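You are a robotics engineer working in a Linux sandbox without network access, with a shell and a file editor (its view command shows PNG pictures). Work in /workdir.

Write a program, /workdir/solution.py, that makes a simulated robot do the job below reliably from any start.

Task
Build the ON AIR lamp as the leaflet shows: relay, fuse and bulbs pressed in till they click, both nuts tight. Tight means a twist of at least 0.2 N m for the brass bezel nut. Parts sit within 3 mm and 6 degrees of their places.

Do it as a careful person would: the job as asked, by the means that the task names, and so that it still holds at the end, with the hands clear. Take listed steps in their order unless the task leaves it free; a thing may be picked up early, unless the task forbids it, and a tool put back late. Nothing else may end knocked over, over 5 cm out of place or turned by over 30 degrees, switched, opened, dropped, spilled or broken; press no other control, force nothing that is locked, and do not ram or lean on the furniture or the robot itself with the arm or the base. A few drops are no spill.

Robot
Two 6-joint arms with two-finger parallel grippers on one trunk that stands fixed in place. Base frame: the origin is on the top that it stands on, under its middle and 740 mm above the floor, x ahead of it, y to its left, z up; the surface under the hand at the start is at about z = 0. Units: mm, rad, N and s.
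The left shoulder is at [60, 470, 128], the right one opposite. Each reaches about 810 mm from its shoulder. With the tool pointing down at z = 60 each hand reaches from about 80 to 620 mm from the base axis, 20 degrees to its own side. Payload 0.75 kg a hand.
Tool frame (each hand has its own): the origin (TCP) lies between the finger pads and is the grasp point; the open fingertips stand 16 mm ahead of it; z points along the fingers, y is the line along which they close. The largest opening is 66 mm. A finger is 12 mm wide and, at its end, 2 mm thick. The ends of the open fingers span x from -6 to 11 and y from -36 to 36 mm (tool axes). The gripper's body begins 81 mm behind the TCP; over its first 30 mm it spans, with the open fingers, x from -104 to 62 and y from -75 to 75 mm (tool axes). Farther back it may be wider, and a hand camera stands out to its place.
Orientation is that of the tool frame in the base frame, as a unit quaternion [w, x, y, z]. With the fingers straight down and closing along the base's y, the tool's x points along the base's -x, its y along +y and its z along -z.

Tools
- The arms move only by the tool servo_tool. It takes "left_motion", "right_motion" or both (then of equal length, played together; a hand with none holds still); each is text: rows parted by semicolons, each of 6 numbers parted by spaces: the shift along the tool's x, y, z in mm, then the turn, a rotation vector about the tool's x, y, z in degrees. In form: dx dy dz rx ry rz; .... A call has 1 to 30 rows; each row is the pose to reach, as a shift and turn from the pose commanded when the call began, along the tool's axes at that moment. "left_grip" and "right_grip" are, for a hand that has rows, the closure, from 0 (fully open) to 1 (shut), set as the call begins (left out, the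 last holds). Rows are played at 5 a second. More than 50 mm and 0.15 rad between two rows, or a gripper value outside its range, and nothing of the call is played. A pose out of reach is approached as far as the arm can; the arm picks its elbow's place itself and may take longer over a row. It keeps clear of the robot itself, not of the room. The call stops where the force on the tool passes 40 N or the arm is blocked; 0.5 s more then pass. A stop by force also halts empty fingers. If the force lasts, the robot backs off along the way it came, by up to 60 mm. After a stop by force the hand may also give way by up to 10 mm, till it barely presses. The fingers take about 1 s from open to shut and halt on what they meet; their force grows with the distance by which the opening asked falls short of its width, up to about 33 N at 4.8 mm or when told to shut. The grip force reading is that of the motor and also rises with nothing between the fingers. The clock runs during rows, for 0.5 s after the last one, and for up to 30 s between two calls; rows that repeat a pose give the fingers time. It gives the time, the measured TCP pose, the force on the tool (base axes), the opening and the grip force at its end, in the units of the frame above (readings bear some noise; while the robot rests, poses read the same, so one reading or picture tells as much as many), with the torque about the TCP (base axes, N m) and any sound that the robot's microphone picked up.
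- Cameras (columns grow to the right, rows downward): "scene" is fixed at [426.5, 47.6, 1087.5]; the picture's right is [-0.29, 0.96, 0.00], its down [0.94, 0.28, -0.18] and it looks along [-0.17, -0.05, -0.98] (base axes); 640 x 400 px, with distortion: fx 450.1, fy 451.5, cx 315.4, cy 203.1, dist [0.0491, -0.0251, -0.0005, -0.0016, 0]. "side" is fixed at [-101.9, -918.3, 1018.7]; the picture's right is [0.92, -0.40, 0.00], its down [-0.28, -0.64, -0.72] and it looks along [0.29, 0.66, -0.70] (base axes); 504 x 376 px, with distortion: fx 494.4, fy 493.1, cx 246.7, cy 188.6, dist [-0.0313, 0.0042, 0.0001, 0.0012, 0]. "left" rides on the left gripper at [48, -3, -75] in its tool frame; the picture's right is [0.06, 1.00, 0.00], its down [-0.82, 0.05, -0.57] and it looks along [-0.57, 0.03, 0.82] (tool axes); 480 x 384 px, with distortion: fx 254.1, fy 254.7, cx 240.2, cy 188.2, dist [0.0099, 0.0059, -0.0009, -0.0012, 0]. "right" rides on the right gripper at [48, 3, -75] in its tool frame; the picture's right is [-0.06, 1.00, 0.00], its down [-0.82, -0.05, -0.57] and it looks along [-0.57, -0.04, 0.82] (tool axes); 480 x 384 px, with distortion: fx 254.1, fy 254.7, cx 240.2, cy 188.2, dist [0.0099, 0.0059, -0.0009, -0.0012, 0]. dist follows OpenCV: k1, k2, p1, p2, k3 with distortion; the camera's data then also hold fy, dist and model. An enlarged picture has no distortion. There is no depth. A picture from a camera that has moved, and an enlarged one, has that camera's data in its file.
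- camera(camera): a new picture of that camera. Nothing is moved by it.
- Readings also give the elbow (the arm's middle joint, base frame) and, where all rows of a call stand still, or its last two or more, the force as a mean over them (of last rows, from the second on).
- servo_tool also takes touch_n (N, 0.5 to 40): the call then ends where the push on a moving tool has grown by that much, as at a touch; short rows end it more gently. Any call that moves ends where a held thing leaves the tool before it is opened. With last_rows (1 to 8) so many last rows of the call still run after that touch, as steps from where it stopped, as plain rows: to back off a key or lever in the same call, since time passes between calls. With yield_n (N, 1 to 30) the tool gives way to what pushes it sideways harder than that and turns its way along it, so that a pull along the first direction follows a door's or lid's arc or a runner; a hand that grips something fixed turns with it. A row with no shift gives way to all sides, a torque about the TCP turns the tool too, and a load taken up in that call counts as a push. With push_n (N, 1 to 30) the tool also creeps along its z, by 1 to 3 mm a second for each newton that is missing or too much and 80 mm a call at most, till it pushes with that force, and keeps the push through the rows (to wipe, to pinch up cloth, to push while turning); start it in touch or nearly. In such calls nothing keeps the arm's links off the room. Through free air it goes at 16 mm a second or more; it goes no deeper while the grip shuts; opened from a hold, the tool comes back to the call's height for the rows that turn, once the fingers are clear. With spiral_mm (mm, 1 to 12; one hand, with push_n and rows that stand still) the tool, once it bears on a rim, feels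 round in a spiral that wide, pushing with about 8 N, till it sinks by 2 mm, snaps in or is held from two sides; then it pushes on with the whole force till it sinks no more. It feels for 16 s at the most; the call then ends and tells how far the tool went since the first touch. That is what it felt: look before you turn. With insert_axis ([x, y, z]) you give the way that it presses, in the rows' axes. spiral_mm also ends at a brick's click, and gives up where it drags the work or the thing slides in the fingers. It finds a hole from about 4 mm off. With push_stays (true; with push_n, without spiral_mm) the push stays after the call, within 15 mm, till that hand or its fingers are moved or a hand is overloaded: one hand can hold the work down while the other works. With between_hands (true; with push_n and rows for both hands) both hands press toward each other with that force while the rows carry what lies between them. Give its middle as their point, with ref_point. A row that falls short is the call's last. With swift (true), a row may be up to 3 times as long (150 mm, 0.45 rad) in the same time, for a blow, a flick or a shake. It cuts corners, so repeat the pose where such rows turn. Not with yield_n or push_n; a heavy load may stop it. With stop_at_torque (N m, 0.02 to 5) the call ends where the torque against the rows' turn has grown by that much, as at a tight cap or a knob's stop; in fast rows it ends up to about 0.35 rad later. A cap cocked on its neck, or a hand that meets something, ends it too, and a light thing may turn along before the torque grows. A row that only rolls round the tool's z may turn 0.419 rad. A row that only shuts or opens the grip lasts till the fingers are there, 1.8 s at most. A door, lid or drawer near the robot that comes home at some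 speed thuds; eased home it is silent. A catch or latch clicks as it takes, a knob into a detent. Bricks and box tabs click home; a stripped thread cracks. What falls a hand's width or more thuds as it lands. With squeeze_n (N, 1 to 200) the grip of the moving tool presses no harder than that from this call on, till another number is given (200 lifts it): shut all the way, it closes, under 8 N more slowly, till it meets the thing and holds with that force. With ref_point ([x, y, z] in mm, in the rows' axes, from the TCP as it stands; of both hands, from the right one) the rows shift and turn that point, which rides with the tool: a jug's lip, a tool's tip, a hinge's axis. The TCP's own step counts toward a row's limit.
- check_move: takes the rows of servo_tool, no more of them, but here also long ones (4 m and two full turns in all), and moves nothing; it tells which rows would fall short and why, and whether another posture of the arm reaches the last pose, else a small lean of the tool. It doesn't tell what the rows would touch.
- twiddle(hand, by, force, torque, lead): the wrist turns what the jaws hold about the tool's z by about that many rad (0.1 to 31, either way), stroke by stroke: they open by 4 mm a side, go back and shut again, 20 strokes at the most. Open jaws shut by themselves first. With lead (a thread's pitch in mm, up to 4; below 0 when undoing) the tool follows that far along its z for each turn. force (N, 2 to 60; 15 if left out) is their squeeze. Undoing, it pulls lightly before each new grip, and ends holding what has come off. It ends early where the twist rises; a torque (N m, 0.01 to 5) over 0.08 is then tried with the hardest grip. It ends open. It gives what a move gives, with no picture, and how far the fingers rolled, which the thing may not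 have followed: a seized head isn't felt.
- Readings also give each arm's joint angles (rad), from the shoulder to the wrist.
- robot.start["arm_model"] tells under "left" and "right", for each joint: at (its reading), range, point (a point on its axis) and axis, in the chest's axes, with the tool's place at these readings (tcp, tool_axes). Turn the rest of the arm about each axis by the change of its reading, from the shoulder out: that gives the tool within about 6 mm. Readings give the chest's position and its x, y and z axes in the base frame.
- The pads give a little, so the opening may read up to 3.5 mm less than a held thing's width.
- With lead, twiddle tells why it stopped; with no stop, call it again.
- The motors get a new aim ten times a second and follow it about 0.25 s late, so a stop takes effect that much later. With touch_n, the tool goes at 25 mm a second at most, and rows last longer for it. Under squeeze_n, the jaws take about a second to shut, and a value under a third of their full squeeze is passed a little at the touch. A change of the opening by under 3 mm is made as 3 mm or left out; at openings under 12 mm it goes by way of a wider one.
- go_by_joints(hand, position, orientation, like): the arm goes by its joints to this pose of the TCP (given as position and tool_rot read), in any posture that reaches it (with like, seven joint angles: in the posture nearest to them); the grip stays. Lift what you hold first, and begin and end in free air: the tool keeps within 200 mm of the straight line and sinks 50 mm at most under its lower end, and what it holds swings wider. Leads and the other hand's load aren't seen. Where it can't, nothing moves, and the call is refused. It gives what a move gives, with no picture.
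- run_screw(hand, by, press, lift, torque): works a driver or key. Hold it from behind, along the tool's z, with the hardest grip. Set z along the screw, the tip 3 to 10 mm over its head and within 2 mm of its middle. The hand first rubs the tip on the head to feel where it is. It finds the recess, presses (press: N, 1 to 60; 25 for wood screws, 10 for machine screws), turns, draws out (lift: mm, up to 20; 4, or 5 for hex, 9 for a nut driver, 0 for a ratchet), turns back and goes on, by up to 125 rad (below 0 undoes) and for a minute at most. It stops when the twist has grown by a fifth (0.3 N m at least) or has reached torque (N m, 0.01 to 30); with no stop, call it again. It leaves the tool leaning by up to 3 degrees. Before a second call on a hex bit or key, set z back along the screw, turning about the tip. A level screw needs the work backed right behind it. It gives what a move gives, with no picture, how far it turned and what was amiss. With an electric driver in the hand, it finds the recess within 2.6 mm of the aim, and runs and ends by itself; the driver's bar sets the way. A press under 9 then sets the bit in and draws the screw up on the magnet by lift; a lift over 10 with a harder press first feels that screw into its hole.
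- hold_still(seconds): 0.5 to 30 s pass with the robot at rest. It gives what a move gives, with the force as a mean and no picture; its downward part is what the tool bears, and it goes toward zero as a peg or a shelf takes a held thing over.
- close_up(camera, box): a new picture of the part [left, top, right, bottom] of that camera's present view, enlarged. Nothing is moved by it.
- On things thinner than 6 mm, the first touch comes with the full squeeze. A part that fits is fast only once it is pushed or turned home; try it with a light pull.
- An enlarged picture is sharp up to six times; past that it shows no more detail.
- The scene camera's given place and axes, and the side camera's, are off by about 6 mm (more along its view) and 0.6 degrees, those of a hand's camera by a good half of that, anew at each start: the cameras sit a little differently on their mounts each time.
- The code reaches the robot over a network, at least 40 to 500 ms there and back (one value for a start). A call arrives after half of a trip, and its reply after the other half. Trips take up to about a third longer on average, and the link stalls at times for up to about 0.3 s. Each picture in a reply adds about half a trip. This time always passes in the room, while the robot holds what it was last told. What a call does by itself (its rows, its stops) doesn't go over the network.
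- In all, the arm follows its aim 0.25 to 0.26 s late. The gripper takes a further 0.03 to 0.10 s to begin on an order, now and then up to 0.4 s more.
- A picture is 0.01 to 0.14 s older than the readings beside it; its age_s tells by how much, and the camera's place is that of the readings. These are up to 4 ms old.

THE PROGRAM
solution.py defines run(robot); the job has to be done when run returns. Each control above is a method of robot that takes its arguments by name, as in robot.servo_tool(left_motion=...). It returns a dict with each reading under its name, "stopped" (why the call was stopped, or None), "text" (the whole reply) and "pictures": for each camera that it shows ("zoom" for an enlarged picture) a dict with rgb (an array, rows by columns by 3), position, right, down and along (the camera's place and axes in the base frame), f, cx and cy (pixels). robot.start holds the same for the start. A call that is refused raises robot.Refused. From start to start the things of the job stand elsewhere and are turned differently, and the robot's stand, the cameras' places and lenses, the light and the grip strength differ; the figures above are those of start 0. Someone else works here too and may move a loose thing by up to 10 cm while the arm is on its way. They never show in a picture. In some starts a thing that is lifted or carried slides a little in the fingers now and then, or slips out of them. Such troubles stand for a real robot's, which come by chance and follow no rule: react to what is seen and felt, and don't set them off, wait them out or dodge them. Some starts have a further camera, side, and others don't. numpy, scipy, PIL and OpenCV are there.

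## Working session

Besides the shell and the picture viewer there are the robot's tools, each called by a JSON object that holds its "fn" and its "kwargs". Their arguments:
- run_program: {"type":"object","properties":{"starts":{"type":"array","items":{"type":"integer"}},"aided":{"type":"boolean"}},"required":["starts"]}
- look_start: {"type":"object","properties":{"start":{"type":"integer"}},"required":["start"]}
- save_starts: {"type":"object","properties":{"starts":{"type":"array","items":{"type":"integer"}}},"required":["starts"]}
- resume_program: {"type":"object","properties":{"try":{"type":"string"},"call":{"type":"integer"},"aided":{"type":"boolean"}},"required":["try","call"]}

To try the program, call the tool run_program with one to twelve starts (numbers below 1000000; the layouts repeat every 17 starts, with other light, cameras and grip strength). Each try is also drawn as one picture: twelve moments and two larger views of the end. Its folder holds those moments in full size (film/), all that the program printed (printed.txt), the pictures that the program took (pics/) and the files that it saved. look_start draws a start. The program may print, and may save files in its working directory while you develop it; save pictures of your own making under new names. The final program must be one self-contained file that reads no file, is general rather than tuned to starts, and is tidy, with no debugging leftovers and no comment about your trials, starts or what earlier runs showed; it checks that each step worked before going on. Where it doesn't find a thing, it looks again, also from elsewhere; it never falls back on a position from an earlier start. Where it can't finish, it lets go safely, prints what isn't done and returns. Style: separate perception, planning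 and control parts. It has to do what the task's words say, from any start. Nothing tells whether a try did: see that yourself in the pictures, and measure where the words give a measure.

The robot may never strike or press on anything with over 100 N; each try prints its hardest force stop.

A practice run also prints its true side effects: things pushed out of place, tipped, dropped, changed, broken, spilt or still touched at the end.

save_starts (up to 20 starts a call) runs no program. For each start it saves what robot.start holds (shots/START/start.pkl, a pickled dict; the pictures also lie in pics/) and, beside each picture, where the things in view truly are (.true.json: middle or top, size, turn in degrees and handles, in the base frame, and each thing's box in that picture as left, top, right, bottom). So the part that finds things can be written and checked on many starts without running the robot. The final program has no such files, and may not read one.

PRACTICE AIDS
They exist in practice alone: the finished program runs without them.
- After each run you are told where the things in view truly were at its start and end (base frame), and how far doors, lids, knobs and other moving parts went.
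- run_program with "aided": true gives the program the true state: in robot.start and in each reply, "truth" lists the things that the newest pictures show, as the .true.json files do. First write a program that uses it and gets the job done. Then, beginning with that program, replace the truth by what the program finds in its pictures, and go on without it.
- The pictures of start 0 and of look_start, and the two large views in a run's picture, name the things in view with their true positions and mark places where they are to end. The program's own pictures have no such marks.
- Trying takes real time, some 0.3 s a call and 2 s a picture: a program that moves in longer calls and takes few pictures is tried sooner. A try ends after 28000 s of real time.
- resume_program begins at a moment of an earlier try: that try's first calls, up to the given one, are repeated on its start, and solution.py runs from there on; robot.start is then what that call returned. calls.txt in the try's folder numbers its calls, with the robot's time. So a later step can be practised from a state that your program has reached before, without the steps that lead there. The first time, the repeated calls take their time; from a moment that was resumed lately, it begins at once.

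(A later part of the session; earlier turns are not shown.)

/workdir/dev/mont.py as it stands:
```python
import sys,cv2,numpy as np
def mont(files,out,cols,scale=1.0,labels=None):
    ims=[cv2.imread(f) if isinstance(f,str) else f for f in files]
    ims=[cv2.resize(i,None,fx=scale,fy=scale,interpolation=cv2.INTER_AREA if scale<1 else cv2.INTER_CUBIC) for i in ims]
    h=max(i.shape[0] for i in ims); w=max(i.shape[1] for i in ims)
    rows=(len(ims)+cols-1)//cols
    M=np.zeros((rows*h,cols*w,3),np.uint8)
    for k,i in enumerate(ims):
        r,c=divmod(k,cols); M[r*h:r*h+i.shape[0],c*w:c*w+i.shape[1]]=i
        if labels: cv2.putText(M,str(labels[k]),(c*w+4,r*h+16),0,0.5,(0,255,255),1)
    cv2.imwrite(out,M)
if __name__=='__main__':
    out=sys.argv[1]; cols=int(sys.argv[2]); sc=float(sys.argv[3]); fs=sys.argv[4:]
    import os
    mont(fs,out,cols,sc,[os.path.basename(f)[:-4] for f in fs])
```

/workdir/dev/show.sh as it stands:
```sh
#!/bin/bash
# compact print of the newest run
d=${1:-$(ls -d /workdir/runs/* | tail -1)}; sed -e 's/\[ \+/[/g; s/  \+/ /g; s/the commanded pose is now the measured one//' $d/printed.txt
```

```bash
cd /workdir && bash dev/show.sh runs/034_start70 | cut -c1-230; ls runs/034_start70 | tr '\n' ' '
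```

```text
 resume True [-0.23 0.19 0.08]
 resume True [-0.06 0.01 0. ]
 frame base 0.99 [-0.33 -0.13 0.92 -0.12 -0.2 -0.04]
 frame grid 1.0 [0.34 0.06 -0.22 0.06 -0.31 0.05]
 frame bezel 0.98 [0. -0.02 -0.01 0.03 0.23 0.03]
 survey: gr[110,,,0] be[203,,,0] A[-89,267] O[,,,8,-327] N[-107,-161] R[,28,303] I[165,418] re[214,284] fu[,123,-221] nu[,144,-309] nu[,,57,-232] bu[,98,314] bu[,194,-220] bu[,235,-393] bu[,42,423] bu[,33,224]
 cal 10.4/2.90(0.85,683) cal 9.0/0.17(0.94,548) cal 1.8/0.36(0.97,712) cal 2.7/0.77(0.92,622) cal 0.5/0.10(0.95,219) cal 0.2/0.13(0.93,302) cal 0.9/0.20(0.98,171) cal 0.5/0.15(0.93,337) cal 10.9/2.38(0.93,587) cal 7.2/0.85(0.95,58
 #1 examine relay score 0.12 moved [-0.3 -0.1 0.5] [0.8 0.8 -0.2] cal 0.2/0.10(0.95,295)
Setback: the relay is not where it was seen.
ck 80 frame base 0.99 [-0.32 -0.13 0.87 -0.11 -0.16 -0.03]
 frame grid 1.0 [-0.01 -0. 0.03 0.01 -0. 0. ]
 frame bezel 0.98 [0.1 0.02 -0.15 -0.02 -0.02 -0.02]
 survey: gr[110,,,0] be[203,,,0] A[-89,267] O[,,,8,-327] N[-107,-161] R[,28,303] I[165,418] fu[,123,-221] nu[,144,-309] nu[,,57,-232] bu[,98,314] bu[,194,-220] bu[,235,-393] bu[,42,423] bu[,33,224] re[214,284]
SEAT relay [12. 24.] t=189
 #2 examine relay score 0.11 moved [-0.5 0.1 0.4] [0.9 1.8 0.3] cal 0.3/0.08(0.97,302)
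Setback: the relay is not where it was seen.
ck 102 frame base 0.99 [-0.32 -0.13 0.86 -0.11 -0.16 -0.03]
 frame grid 1.0 [0.01 0. -0. 0.01 -0.01 0. ]
 frame bezel 0.98 [0.03 0.01 -0.05 0.02 -0.03 0.01]
 survey: gr[110,,,0] be[203,,,0] A[-89,267] O[,,,8,-327] N[-107,-161] R[,28,303] I[165,418] fu[,123,-221] nu[,144,-309] nu[,,57,-232] bu[,98,314] bu[,194,-220] bu[,235,-393] bu[,42,423] bu[,33,224]
SEAT fuse [-14. 24.] t=222
 #3 examine fuse score 0.85 moved [-0.4 0.4 0.1] [2.7 0.7 0.1] cal 0.2/0.10(0.95,327)
 plan fuse: right lean 65B w14.1 gap 7 G[20.1 0. 20.5] cost 0.0+0.9+1.3 
 #4 hover fuse score 0.76 moved [0.1 -0.1 0.1] [-0.2 -0. 0.1] cal 0.4/0.15(0.88,134)
 grasp off [-0.09 -0.06 0.12] closed 12.5 14.1
 #5 in hand fuse score 0.75 moved [-0.2 0.1 -0.1] [-0. 0.2 0. ] cal 0.4/0.03(0.89,108)
 #6 in hand fuse score 0.69 moved [-0.2 0.1 -0.1] [-0. 0.1 0.1] cal 0.7/0.11(0.95,421)
 seat [0.09 0.03] 0.96 533
 lined up 0.28 4 sunk 1.04 [0.3 0.38] [-0.2 -3.5 4.3]
 push 7 [0.02 0.26 5.48] [-0.1 1.1 7. ]
 push 12 [0.23 0.31 3.94] [-0.2 -0.9 13.5]
 [280 servo_tool] heard: snap 
 push 18 [-0.17 0.41 0.02] [2.2 2.2 18.8]
 inserted [-0.17 0.41 0.02] 1.13 [2.2 2.2 18.8]
 seat [-0.33 0.03] 0.99 299
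 #7 inspect fuse score 0.81 moved [-0. -0.1 1. ] [0.1 -0.2 0. ] cal 0.6/0.16(1.00,245)
 height 0.99 
ck 151 frame base 0.98 [-0.33 -0.15 0.85 -0.1 -0.16 -0.03]
 frame grid 1.0 [-0. -0.01 -0.03 0. 0. 0. ]
 frame bezel 0.98 [-0.11 -0.04 0.17 -0.02 0.02 -0.01]
 survey: gr[110,,,0] be[203,,,0] A[-89,267] O[,,,8,-327] N[-107,-161] R[,28,303] I[165,418] nu[,144,-309] nu[,,57,-232] bu[,42,423] bu[,233,-391] bu[,192,-222] bu[,95,314] bu[,33,227]
Setback: no relay is in sight.
ck 217 frame base 0.98 [-0.33 -0.15 0.85 -0.11 -0.16 -0.03]
 frame grid 1.0 [-0.01 -0. 0.02 -0. -0. -0. ]
 frame bezel 0.98 [0.08 0.02 -0.14 0.03 -0.01 0.02]
 survey: gr[110,,,0] be[203,,,0] A[-89,267] O[,,,8,-327] N[-107,-161] R[,28,303] I[165,418] nu[,144,-309] nu[,,57,-232] bu[,42,423] bu[,233,-391] bu[,192,-222] bu[,95,314] bu[,33,227] re[214,285]
SEAT relay [12. 24.] t=403
 #8 examine relay score 0.10 moved [-0.4 -0. 0.2] [1.1 1.9 0.3] cal 0.2/0.03(0.94,293)
Setback: the relay is not where it was seen.
ck 240 frame base 0.97 [-0.32 -0.14 0.83 -0.1 -0.16 -0.03]
 frame grid 1.0 [0. 0. -0. 0. -0. 0.]
 frame bezel 0.98 [0.02 0.01 -0.03 0.01 0. 0.01]
 survey: gr[110,,,0] be[203,,,0] A[-89,267] O[,,,8,-327] N[-107,-161] R[,28,303] I[165,418] nu[,144,-309] nu[,,57,-232] bu[,42,423] bu[,233,-391] bu[,192,-222] bu[,95,314] bu[,33,227] re[214,285]
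SEAT relay [12. 24.] t=435
 #9 examine relay score 0.14 moved [-0.4 -0.2 0.4] [0.7 0.4 -0.3] cal 0.2/0.04(0.94,295)
Setback: the relay is not where it was seen.
ck 262 frame base 0.98 [-0.32 -0.14 0.83 -0.1 -0.16 -0.03]
 frame grid 1.0 [-0.01 -0. 0.02 -0. 0. -0. ]
 frame bezel 0.98 [0. -0. -0. -0.01 -0. -0. ]
 survey: gr[110,,,0] be[203,,,0] A[-89,267] O[,,,8,-327] N[-107,-161] R[,28,303] I[165,418] nu[,144,-309] nu[,,57,-232] bu[,42,423] bu[,233,-391] bu[,192,-222] bu[,95,314] bu[,33,227]
 frame base 0.97 [-0.32 -0.14 0.84 -0.1 -0.16 -0.03]
 frame grid 1.0 [0.01 0. -0.01 0. -0. 0. ]
 frame bezel 0.97 [-0.04 -0.01 0.07 -0.01 -0.01 -0. ]
 survey: gr[110,,,0] be[203,,,0] A[-89,267] O[,,,8,-327] N[-107,-161] R[,28,303] I[165,418] nu[,144,-309] nu[,,57,-232] bu[,42,423] bu[,233,-391] bu[,192,-222] bu[,95,314] bu[,33,227]
Setback: no relay is in sight.
ck 338 frame base 0.97 [-0.33 -0.15 0.85 -0.1 -0.16 -0.03]
 frame grid 1.0 [-0.01 -0. 0.02 -0. -0. -0. ]
 frame bezel 0.98 [-0.04 -0.01 0.06 -0.04 0.01 -0.02]
 survey: gr[110,,,0] be[203,,,0] A[-89,267] O[,,,8,-327] N[-107,-161] R[,28,303] I[165,418] nu[,144,-309] nu[,,57,-232] bu[,42,423] bu[,233,-391] bu[,192,-222] bu[,95,314] bu[,33,227] re[214,285]
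SEAT relay [12. 24.] t=574
 #10 examine relay score 0.10 moved [-0.4 -0.1 0.5] [0.4 1.4 0. ] cal 0.1/0.04(0.95,291)
Setback: the relay is not where it was seen.
ck 361 Not done: relay, bulb, bulb, bulb, bulb, bulb, grid, lens A, lens N, lens I, lens O, lens R, bezel, nut, nut.
real 623 cpu 73
 
calls.txt ck0070.pkl ck0080.pkl ck0102.pkl ck0151.pkl ck0217.pkl ck0240.pkl ck0262.pkl ck0338.pkl ck0361.pkl film film.png fit001.pkl fit001a.jpg fit001b.jpg fit002.pkl fit002a.jpg fit002b.jpg fit006.pkl fit006a.jpg fit008.pkl fit008a.jpg fit008b.jpg fit009.pkl fit009a.jpg fit009b.jpg fit010.pkl fit010a.jpg fit010b.jpg pics printed.txt solution.py 
```

```bash
cd /workdir && bash dev/show.sh runs/034_start54 | sed -n 7,9p; python dev/mont.py view/m.png 4 1 runs/034_start70/fit001a.jpg runs/034_start70/fit001b.jpg runs/034_start54/fit006a.jpg runs/034_start54/fit007a.jpg; ls runs/034_start54/pics | grep png | head -40 | tr '\n' ' '
```

```text
 cal 20.9/2.64(0.78,664) cal 4.4/0.66(0.82,618) cal 2.4/0.40(0.95,719) cal 3.1/0.58(0.92,608) cal 0.3/0.12(0.96,227) cal 0.6/0.15(0.92,304) cal 0.4/0.21(0.99,173) cal 0.7/0.13(0.95,349) cal 14.2/7.82(0.45,521) cal 10.6/6.26(0.54,664) cal 11.0/1.85(0.59,718) cal 9.4/2.27(0.51,558) cal 2.6/1.84(0.48,168) cal 8.6/3.13(0.90,809) LAMP MOVED [4.95 3.25 0. 0. 0. -0.79]
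 cal 2.3/0.37(0.93,166) LAMP MOVED [-2.67 -0.81 0. 0. 0. 0.57]
 cal 1.8/0.91(0.90,290)ck 69 SEAT relay [12. 24.] t=186
000_left.png 000_right.png 000_scene.png 000_side.png 007_scene.png 008_zoom.png 009_zoom.png 010_zoom.png 011_zoom.png 012_zoom.png 013_zoom.png 014_zoom.png 016_zoom.png 020_left.png 024_left.png 029_left.png 033_left.png 037_left.png 041_left.png 045_left.png 050_left.png 057_right.png 061_right.png 066_right.png 070_right.png 074_right.png 078_right.png 082_right.png 087_right.png 093_left.png 098_left.png 103_left.png 110_left.png 115_left.png 134_left.png 139_right.png 144_right.png 149_scene.png 150_zoom.png 151_zoom.png 
```

View /workdir/view/m.png

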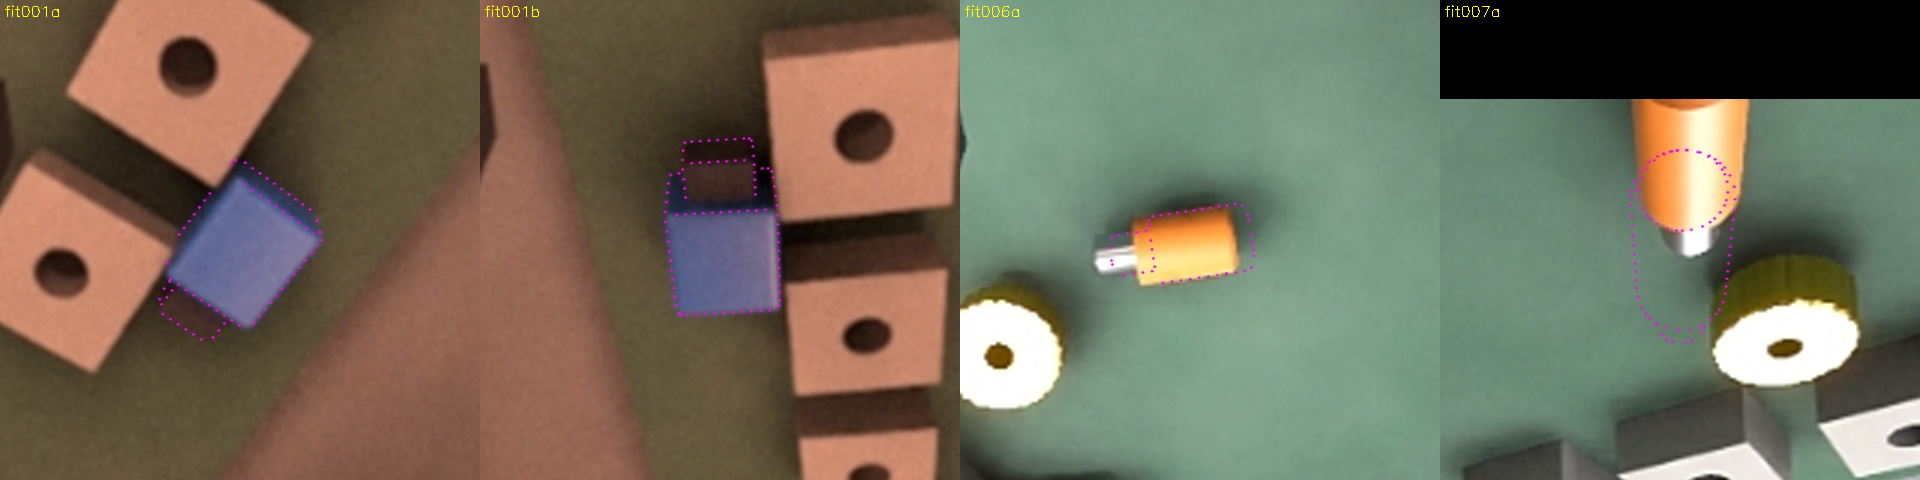

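```bash
cd /workdir && P=runs/034_start54/pics; Q=runs/034_start70/pics; ls $Q | grep png | head -60 | tr '\n' ' '; python dev/mont.py view/m.png 4 1 $P/057_right.png $P/061_right.png $P/066_right.png $P/070_right.png $Q/000_left.png $Q/000_right.png $Q/0[23]*_left.png | head; ls shots | tr '\n' ' '
```

```text
000_left.png 000_right.png 000_scene.png 000_side.png 006_scene.png 007_zoom.png 008_zoom.png 009_zoom.png 010_zoom.png 011_zoom.png 012_zoom.png 013_zoom.png 014_zoom.png 019_left.png 023_left.png 028_left.png 032_left.png 036_left.png 040_left.png 044_left.png 049_left.png 056_right.png 060_right.png 065_right.png 069_right.png 072_right.png 076_right.png 079_right.png 084_right.png 091_left.png 096_left.png 102_scene.png 103_zoom.png 104_zoom.png 105_zoom.png 106_zoom.png 107_zoom.png 108_zoom.png 109_zoom.png 110_zoom.png 111_zoom.png 112_zoom.png 116_left.png 120_left.png 126_scene.png 127_zoom.png 128_zoom.png 129_zoom.png 130_zoom.png 131_zoom.png 132_zoom.png 133_zoom.png 134_zoom.png 135_zoom.png 136_zoom.png 139_right.png 143_right.png 146_right.png 155_right.png 160_right.png 0 1 10 11 12 13 14 15 16 2 3 4 5 6 7 8 9 
```

View /workdir/view/m.png

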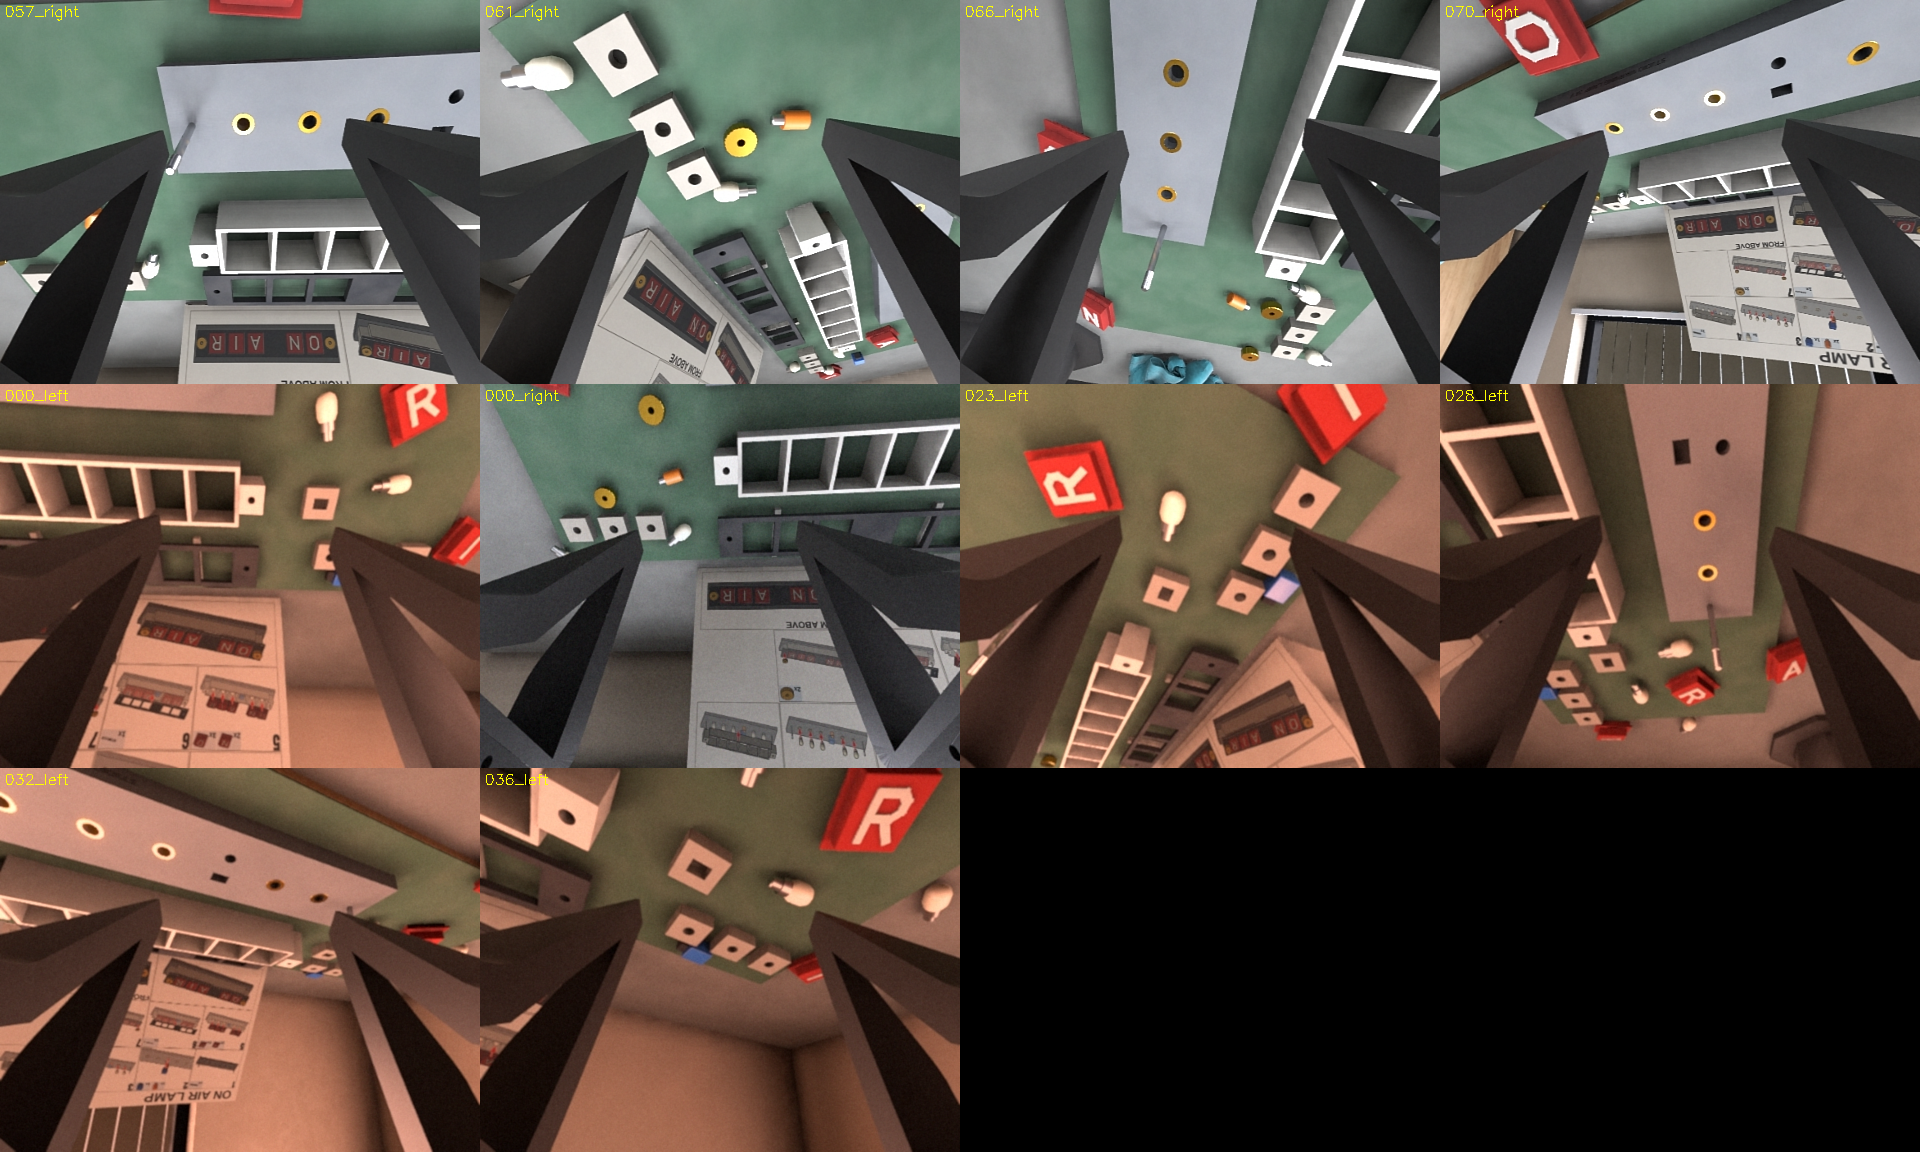

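{"fn": "save_starts", "kwargs": {"starts": [1000,1001,1002,1003,1004,1005,1006,1007,1008,1009,1010,1011,1012,1013,1014,1015,1016,1017,1018,1019]}}

```text
shots/1000: start.pkl, pics/000_scene.true.json, pics/000_right.true.json, pics/000_left.true.json, pics/000_side.true.json
shots/1001: start.pkl, pics/000_scene.true.json, pics/000_right.true.json, pics/000_left.true.json, pics/000_side.true.json
shots/1002: start.pkl, pics/000_scene.true.json, pics/000_right.true.json, pics/000_left.true.json, pics/000_side.true.json
shots/1003: start.pkl, pics/000_scene.true.json, pics/000_right.true.json, pics/000_left.true.json, pics/000_side.true.json
shots/1004: start.pkl, pics/000_scene.true.json, pics/000_right.true.json, pics/000_left.true.json, pics/000_side.true.json
shots/1005: start.pkl, pics/000_scene.true.json, pics/000_right.true.json, pics/000_left.true.json, pics/000_side.true.json
shots/1006: start.pkl, pics/000_scene.true.json, pics/000_right.true.json, pics/000_left.true.json, pics/000_side.true.json
shots/1007: start.pkl, pics/000_scene.true.json, pics/000_right.true.json, pics/000_left.true.json, pics/000_side.true.json
shots/1008: start.pkl, pics/000_scene.true.json, pics/000_right.true.json, pics/000_left.true.json, pics/000_side.true.json
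shots/1009: start.pkl, pics/000_scene.true.json, pics/000_right.true.json, pics/000_left.true.json, pics/000_side.true.json
shots/1010: start.pkl, pics/000_scene.true.json, pics/000_right.true.json, pics/000_left.true.json, pics/000_side.true.json
shots/1011: start.pkl, pics/000_scene.true.json, pics/000_right.true.json, pics/000_left.true.json, pics/000_side.true.json
shots/1012: start.pkl, pics/000_scene.true.json, pics/000_right.true.json, pics/000_left.true.json, pics/000_side.true.json
shots/1013: start.pkl, pics/000_scene.true.json, pics/000_right.true.json, pics/000_left.true.json, pics/000_side.true.json
shots/1014: start.pkl, pics/000_scene.true.json, pics/000_right.true.json, pics/000_left.true.json, pics/000_side.true.json
shots/1015: start.pkl, pics/000_scene.true.json, pics/000_right.true.json, pics/000_left.true.json, pics/000_side.true.json
shots/1016: start.pkl, pics/000_scene.true.json, pics/000_right.true.json, pics/000_left.true.json, pics/000_side.true.json
shots/1017: start.pkl, pics/000_scene.true.json, pics/000_right.true.json, pics/000_left.true.json, pics/000_side.true.json
shots/1018: start.pkl, pics/000_scene.true.json, pics/000_right.true.json, pics/000_left.true.json, pics/000_side.true.json
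shots/1019: start.pkl, pics/000_scene.true.json, pics/000_right.true.json, pics/000_left.true.json, pics/000_side.true.json
```

{"fn": "save_starts", "kwargs": {"starts": [1020,1021,1022,1023,1024,1025,1026,1027,1028,1029,1030,1031,1032,1033,1034,1035,1036,1037,1038,1039]}}

```text
shots/1020: start.pkl, pics/000_scene.true.json, pics/000_right.true.json, pics/000_left.true.json, pics/000_side.true.json
shots/1021: start.pkl, pics/000_scene.true.json, pics/000_right.true.json, pics/000_left.true.json, pics/000_side.true.json
shots/1022: start.pkl, pics/000_scene.true.json, pics/000_right.true.json, pics/000_left.true.json, pics/000_side.true.json
shots/1023: start.pkl, pics/000_scene.true.json, pics/000_right.true.json, pics/000_left.true.json, pics/000_side.true.json
shots/1024: start.pkl, pics/000_scene.true.json, pics/000_right.true.json, pics/000_left.true.json, pics/000_side.true.json
shots/1025: start.pkl, pics/000_scene.true.json, pics/000_right.true.json, pics/000_left.true.json, pics/000_side.true.json
shots/1026: start.pkl, pics/000_scene.true.json, pics/000_right.true.json, pics/000_left.true.json, pics/000_side.true.json
shots/1027: start.pkl, pics/000_scene.true.json, pics/000_right.true.json, pics/000_left.true.json, pics/000_side.true.json
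shots/1028: start.pkl, pics/000_scene.true.json, pics/000_right.true.json, pics/000_left.true.json, pics/000_side.true.json
shots/1029: start.pkl, pics/000_scene.true.json, pics/000_right.true.json, pics/000_left.true.json, pics/000_side.true.json
shots/1030: start.pkl, pics/000_scene.true.json, pics/000_right.true.json, pics/000_left.true.json, pics/000_side.true.json
shots/1031: start.pkl, pics/000_scene.true.json, pics/000_right.true.json, pics/000_left.true.json, pics/000_side.true.json
shots/1032: start.pkl, pics/000_scene.true.json, pics/000_right.true.json, pics/000_left.true.json, pics/000_side.true.json
shots/1033: start.pkl, pics/000_scene.true.json, pics/000_right.true.json, pics/000_left.true.json, pics/000_side.true.json
shots/1034: start.pkl, pics/000_scene.true.json, pics/000_right.true.json, pics/000_left.true.json, pics/000_side.true.json
shots/1035: start.pkl, pics/000_scene.true.json, pics/000_right.true.json, pics/000_left.true.json, pics/000_side.true.json
shots/1036: start.pkl, pics/000_scene.true.json, pics/000_right.true.json, pics/000_left.true.json, pics/000_side.true.json
shots/1037: start.pkl, pics/000_scene.true.json, pics/000_right.true.json, pics/000_left.true.json, pics/000_side.true.json
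shots/1038: start.pkl, pics/000_scene.true.json, pics/000_right.true.json, pics/000_left.true.json, pics/000_side.true.json
shots/1039: start.pkl, pics/000_scene.true.json, pics/000_right.true.json, pics/000_left.true.json, pics/000_side.true.json
```

{"fn": "save_starts", "kwargs": {"starts": [1040,1041,1042,1043,1044,1045,1046,1047,1048,1049,1050,1051,1052,1053,1054,1055,1056,1057,1058,1059]}}

```text
shots/1040: start.pkl, pics/000_scene.true.json, pics/000_right.true.json, pics/000_left.true.json, pics/000_side.true.json
shots/1041: start.pkl, pics/000_scene.true.json, pics/000_right.true.json, pics/000_left.true.json, pics/000_side.true.json
shots/1042: start.pkl, pics/000_scene.true.json, pics/000_right.true.json, pics/000_left.true.json, pics/000_side.true.json
shots/1043: start.pkl, pics/000_scene.true.json, pics/000_right.true.json, pics/000_left.true.json, pics/000_side.true.json
shots/1044: start.pkl, pics/000_scene.true.json, pics/000_right.true.json, pics/000_left.true.json, pics/000_side.true.json
shots/1045: start.pkl, pics/000_scene.true.json, pics/000_right.true.json, pics/000_left.true.json, pics/000_side.true.json
shots/1046: start.pkl, pics/000_scene.true.json, pics/000_right.true.json, pics/000_left.true.json, pics/000_side.true.json
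shots/1047: start.pkl, pics/000_scene.true.json, pics/000_right.true.json, pics/000_left.true.json, pics/000_side.true.json
shots/1048: start.pkl, pics/000_scene.true.json, pics/000_right.true.json, pics/000_left.true.json, pics/000_side.true.json
shots/1049: start.pkl, pics/000_scene.true.json, pics/000_right.true.json, pics/000_left.true.json, pics/000_side.true.json
shots/1050: start.pkl, pics/000_scene.true.json, pics/000_right.true.json, pics/000_left.true.json, pics/000_side.true.json
shots/1051: start.pkl, pics/000_scene.true.json, pics/000_right.true.json, pics/000_left.true.json, pics/000_side.true.json
shots/1052: start.pkl, pics/000_scene.true.json, pics/000_right.true.json, pics/000_left.true.json, pics/000_side.true.json
shots/1053: start.pkl, pics/000_scene.true.json, pics/000_right.true.json, pics/000_left.true.json, pics/000_side.true.json
shots/1054: start.pkl, pics/000_scene.true.json, pics/000_right.true.json, pics/000_left.true.json, pics/000_side.true.json
shots/1055: start.pkl, pics/000_scene.true.json, pics/000_right.true.json, pics/000_left.true.json, pics/000_side.true.json
shots/1056: start.pkl, pics/000_scene.true.json, pics/000_right.true.json, pics/000_left.true.json, pics/000_side.true.json
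shots/1057: start.pkl, pics/000_scene.true.json, pics/000_right.true.json, pics/000_left.true.json, pics/000_side.true.json
shots/1058: start.pkl, pics/000_scene.true.json, pics/000_right.true.json, pics/000_left.true.json, pics/000_side.true.json
shots/1059: start.pkl, pics/000_scene.true.json, pics/000_right.true.json, pics/000_left.true.json, pics/000_side.true.json
```

{"fn": "save_starts", "kwargs": {"starts": [1060,1061,1062,1063,1064,1065,1066,1067,1068,1069,1070,1071,1072,1073,1074,1075,1076,1077,1078,1079]}}

```text
shots/1060: start.pkl, pics/000_scene.true.json, pics/000_right.true.json, pics/000_left.true.json, pics/000_side.true.json
shots/1061: start.pkl, pics/000_scene.true.json, pics/000_right.true.json, pics/000_left.true.json, pics/000_side.true.json
shots/1062: start.pkl, pics/000_scene.true.json, pics/000_right.true.json, pics/000_left.true.json, pics/000_side.true.json
shots/1063: start.pkl, pics/000_scene.true.json, pics/000_right.true.json, pics/000_left.true.json, pics/000_side.true.json
shots/1064: start.pkl, pics/000_scene.true.json, pics/000_right.true.json, pics/000_left.true.json, pics/000_side.true.json
shots/1065: start.pkl, pics/000_scene.true.json, pics/000_right.true.json, pics/000_left.true.json, pics/000_side.true.json
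shots/1066: start.pkl, pics/000_scene.true.json, pics/000_right.true.json, pics/000_left.true.json, pics/000_side.true.json
shots/1067: start.pkl, pics/000_scene.true.json, pics/000_right.true.json, pics/000_left.true.json, pics/000_side.true.json
shots/1068: start.pkl, pics/000_scene.true.json, pics/000_right.true.json, pics/000_left.true.json, pics/000_side.true.json
shots/1069: start.pkl, pics/000_scene.true.json, pics/000_right.true.json, pics/000_left.true.json, pics/000_side.true.json
shots/1070: start.pkl, pics/000_scene.true.json, pics/000_right.true.json, pics/000_left.true.json, pics/000_side.true.json
shots/1071: start.pkl, pics/000_scene.true.json, pics/000_right.true.json, pics/000_left.true.json, pics/000_side.true.json
shots/1072: start.pkl, pics/000_scene.true.json, pics/000_right.true.json, pics/000_left.true.json, pics/000_side.true.json
shots/1073: start.pkl, pics/000_scene.true.json, pics/000_right.true.json, pics/000_left.true.json, pics/000_side.true.json
shots/1074: start.pkl, pics/000_scene.true.json, pics/000_right.true.json, pics/000_left.true.json, pics/000_side.true.json
shots/1075: start.pkl, pics/000_scene.true.json, pics/000_right.true.json, pics/000_left.true.json, pics/000_side.true.json
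shots/1076: start.pkl, pics/000_scene.true.json, pics/000_right.true.json, pics/000_left.true.json, pics/000_side.true.json
shots/1077: start.pkl, pics/000_scene.true.json, pics/000_right.true.json, pics/000_left.true.json, pics/000_side.true.json
shots/1078: start.pkl, pics/000_scene.true.json, pics/000_right.true.json, pics/000_left.true.json, pics/000_side.true.json
shots/1079: start.pkl, pics/000_scene.true.json, pics/000_right.true.json, pics/000_left.true.json, pics/000_side.true.json
```

{"fn": "save_starts", "kwargs": {"starts": [1080,1081,1082,1083,1084,1085,1086,1087,1088,1089,1090,1091,1092,1093,1094,1095,1096,1097,54,70]}}

```text
shots/1080: start.pkl, pics/000_scene.true.json, pics/000_right.true.json, pics/000_left.true.json, pics/000_side.true.json
shots/1081: start.pkl, pics/000_scene.true.json, pics/000_right.true.json, pics/000_left.true.json, pics/000_side.true.json
shots/1082: start.pkl, pics/000_scene.true.json, pics/000_right.true.json, pics/000_left.true.json, pics/000_side.true.json
shots/1083: start.pkl, pics/000_scene.true.json, pics/000_right.true.json, pics/000_left.true.json, pics/000_side.true.json
shots/1084: start.pkl, pics/000_scene.true.json, pics/000_right.true.json, pics/000_left.true.json, pics/000_side.true.json
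shots/1085: start.pkl, pics/000_scene.true.json, pics/000_right.true.json, pics/000_left.true.json, pics/000_side.true.json
shots/1086: start.pkl, pics/000_scene.true.json, pics/000_right.true.json, pics/000_left.true.json, pics/000_side.true.json
shots/1087: start.pkl, pics/000_scene.true.json, pics/000_right.true.json, pics/000_left.true.json, pics/000_side.true.json
shots/1088: start.pkl, pics/000_scene.true.json, pics/000_right.true.json, pics/000_left.true.json, pics/000_side.true.json
shots/1089: start.pkl, pics/000_scene.true.json, pics/000_right.true.json, pics/000_left.true.json, pics/000_side.true.json
shots/1090: start.pkl, pics/000_scene.true.json, pics/000_right.true.json, pics/000_left.true.json, pics/000_side.true.json
shots/1091: start.pkl, pics/000_scene.true.json, pics/000_right.true.json, pics/000_left.true.json, pics/000_side.true.json
shots/1092: start.pkl, pics/000_scene.true.json, pics/000_right.true.json, pics/000_left.true.json, pics/000_side.true.json
shots/1093: start.pkl, pics/000_scene.true.json, pics/000_right.true.json, pics/000_left.true.json, pics/000_side.true.json
shots/1094: start.pkl, pics/000_scene.true.json, pics/000_right.true.json, pics/000_left.true.json, pics/000_side.true.json
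shots/1095: start.pkl, pics/000_scene.true.json, pics/000_right.true.json, pics/000_left.true.json, pics/000_side.true.json
shots/1096: start.pkl, pics/000_scene.true.json, pics/000_right.true.json, pics/000_left.true.json, pics/000_side.true.json
shots/1097: start.pkl, pics/000_scene.true.json, pics/000_right.true.json, pics/000_left.true.json, pics/000_side.true.json
shots/54: start.pkl, pics/000_scene.true.json, pics/000_right.true.json, pics/000_left.true.json, pics/000_side.true.json
shots/70: start.pkl, pics/000_scene.true.json, pics/000_right.true.json, pics/000_left.true.json, pics/000_side.true.json
```

```bash
cd /workdir && cat > /tmp/m1.py <<'EOF'
import cv2,glob,numpy as np,sys
def mont(cam,size,cols):
    ims=[]
    for d in sorted(glob.glob('/workdir/shots/10*')):
        im=cv2.resize(cv2.imread(d+f'/pics/000_{cam}.png'),size,interpolation=cv2.INTER_AREA)
        cv2.putText(im,d[-2:],(2,12),0,0.45,(0,255,255),1); ims.append(im)
    while len(ims)%cols: ims.append(ims[0]*0)
    return np.vstack([np.hstack(ims[i:i+cols]) for i in range(0,len(ims),cols)])
cv2.imwrite('/workdir/view/m.png',mont('scene',(192,120),10))
cv2.imwrite('/workdir/view/m2.png',mont('left',(135,108),14))
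EOF
python /tmp/m1.py
```

```text
(no output)
```

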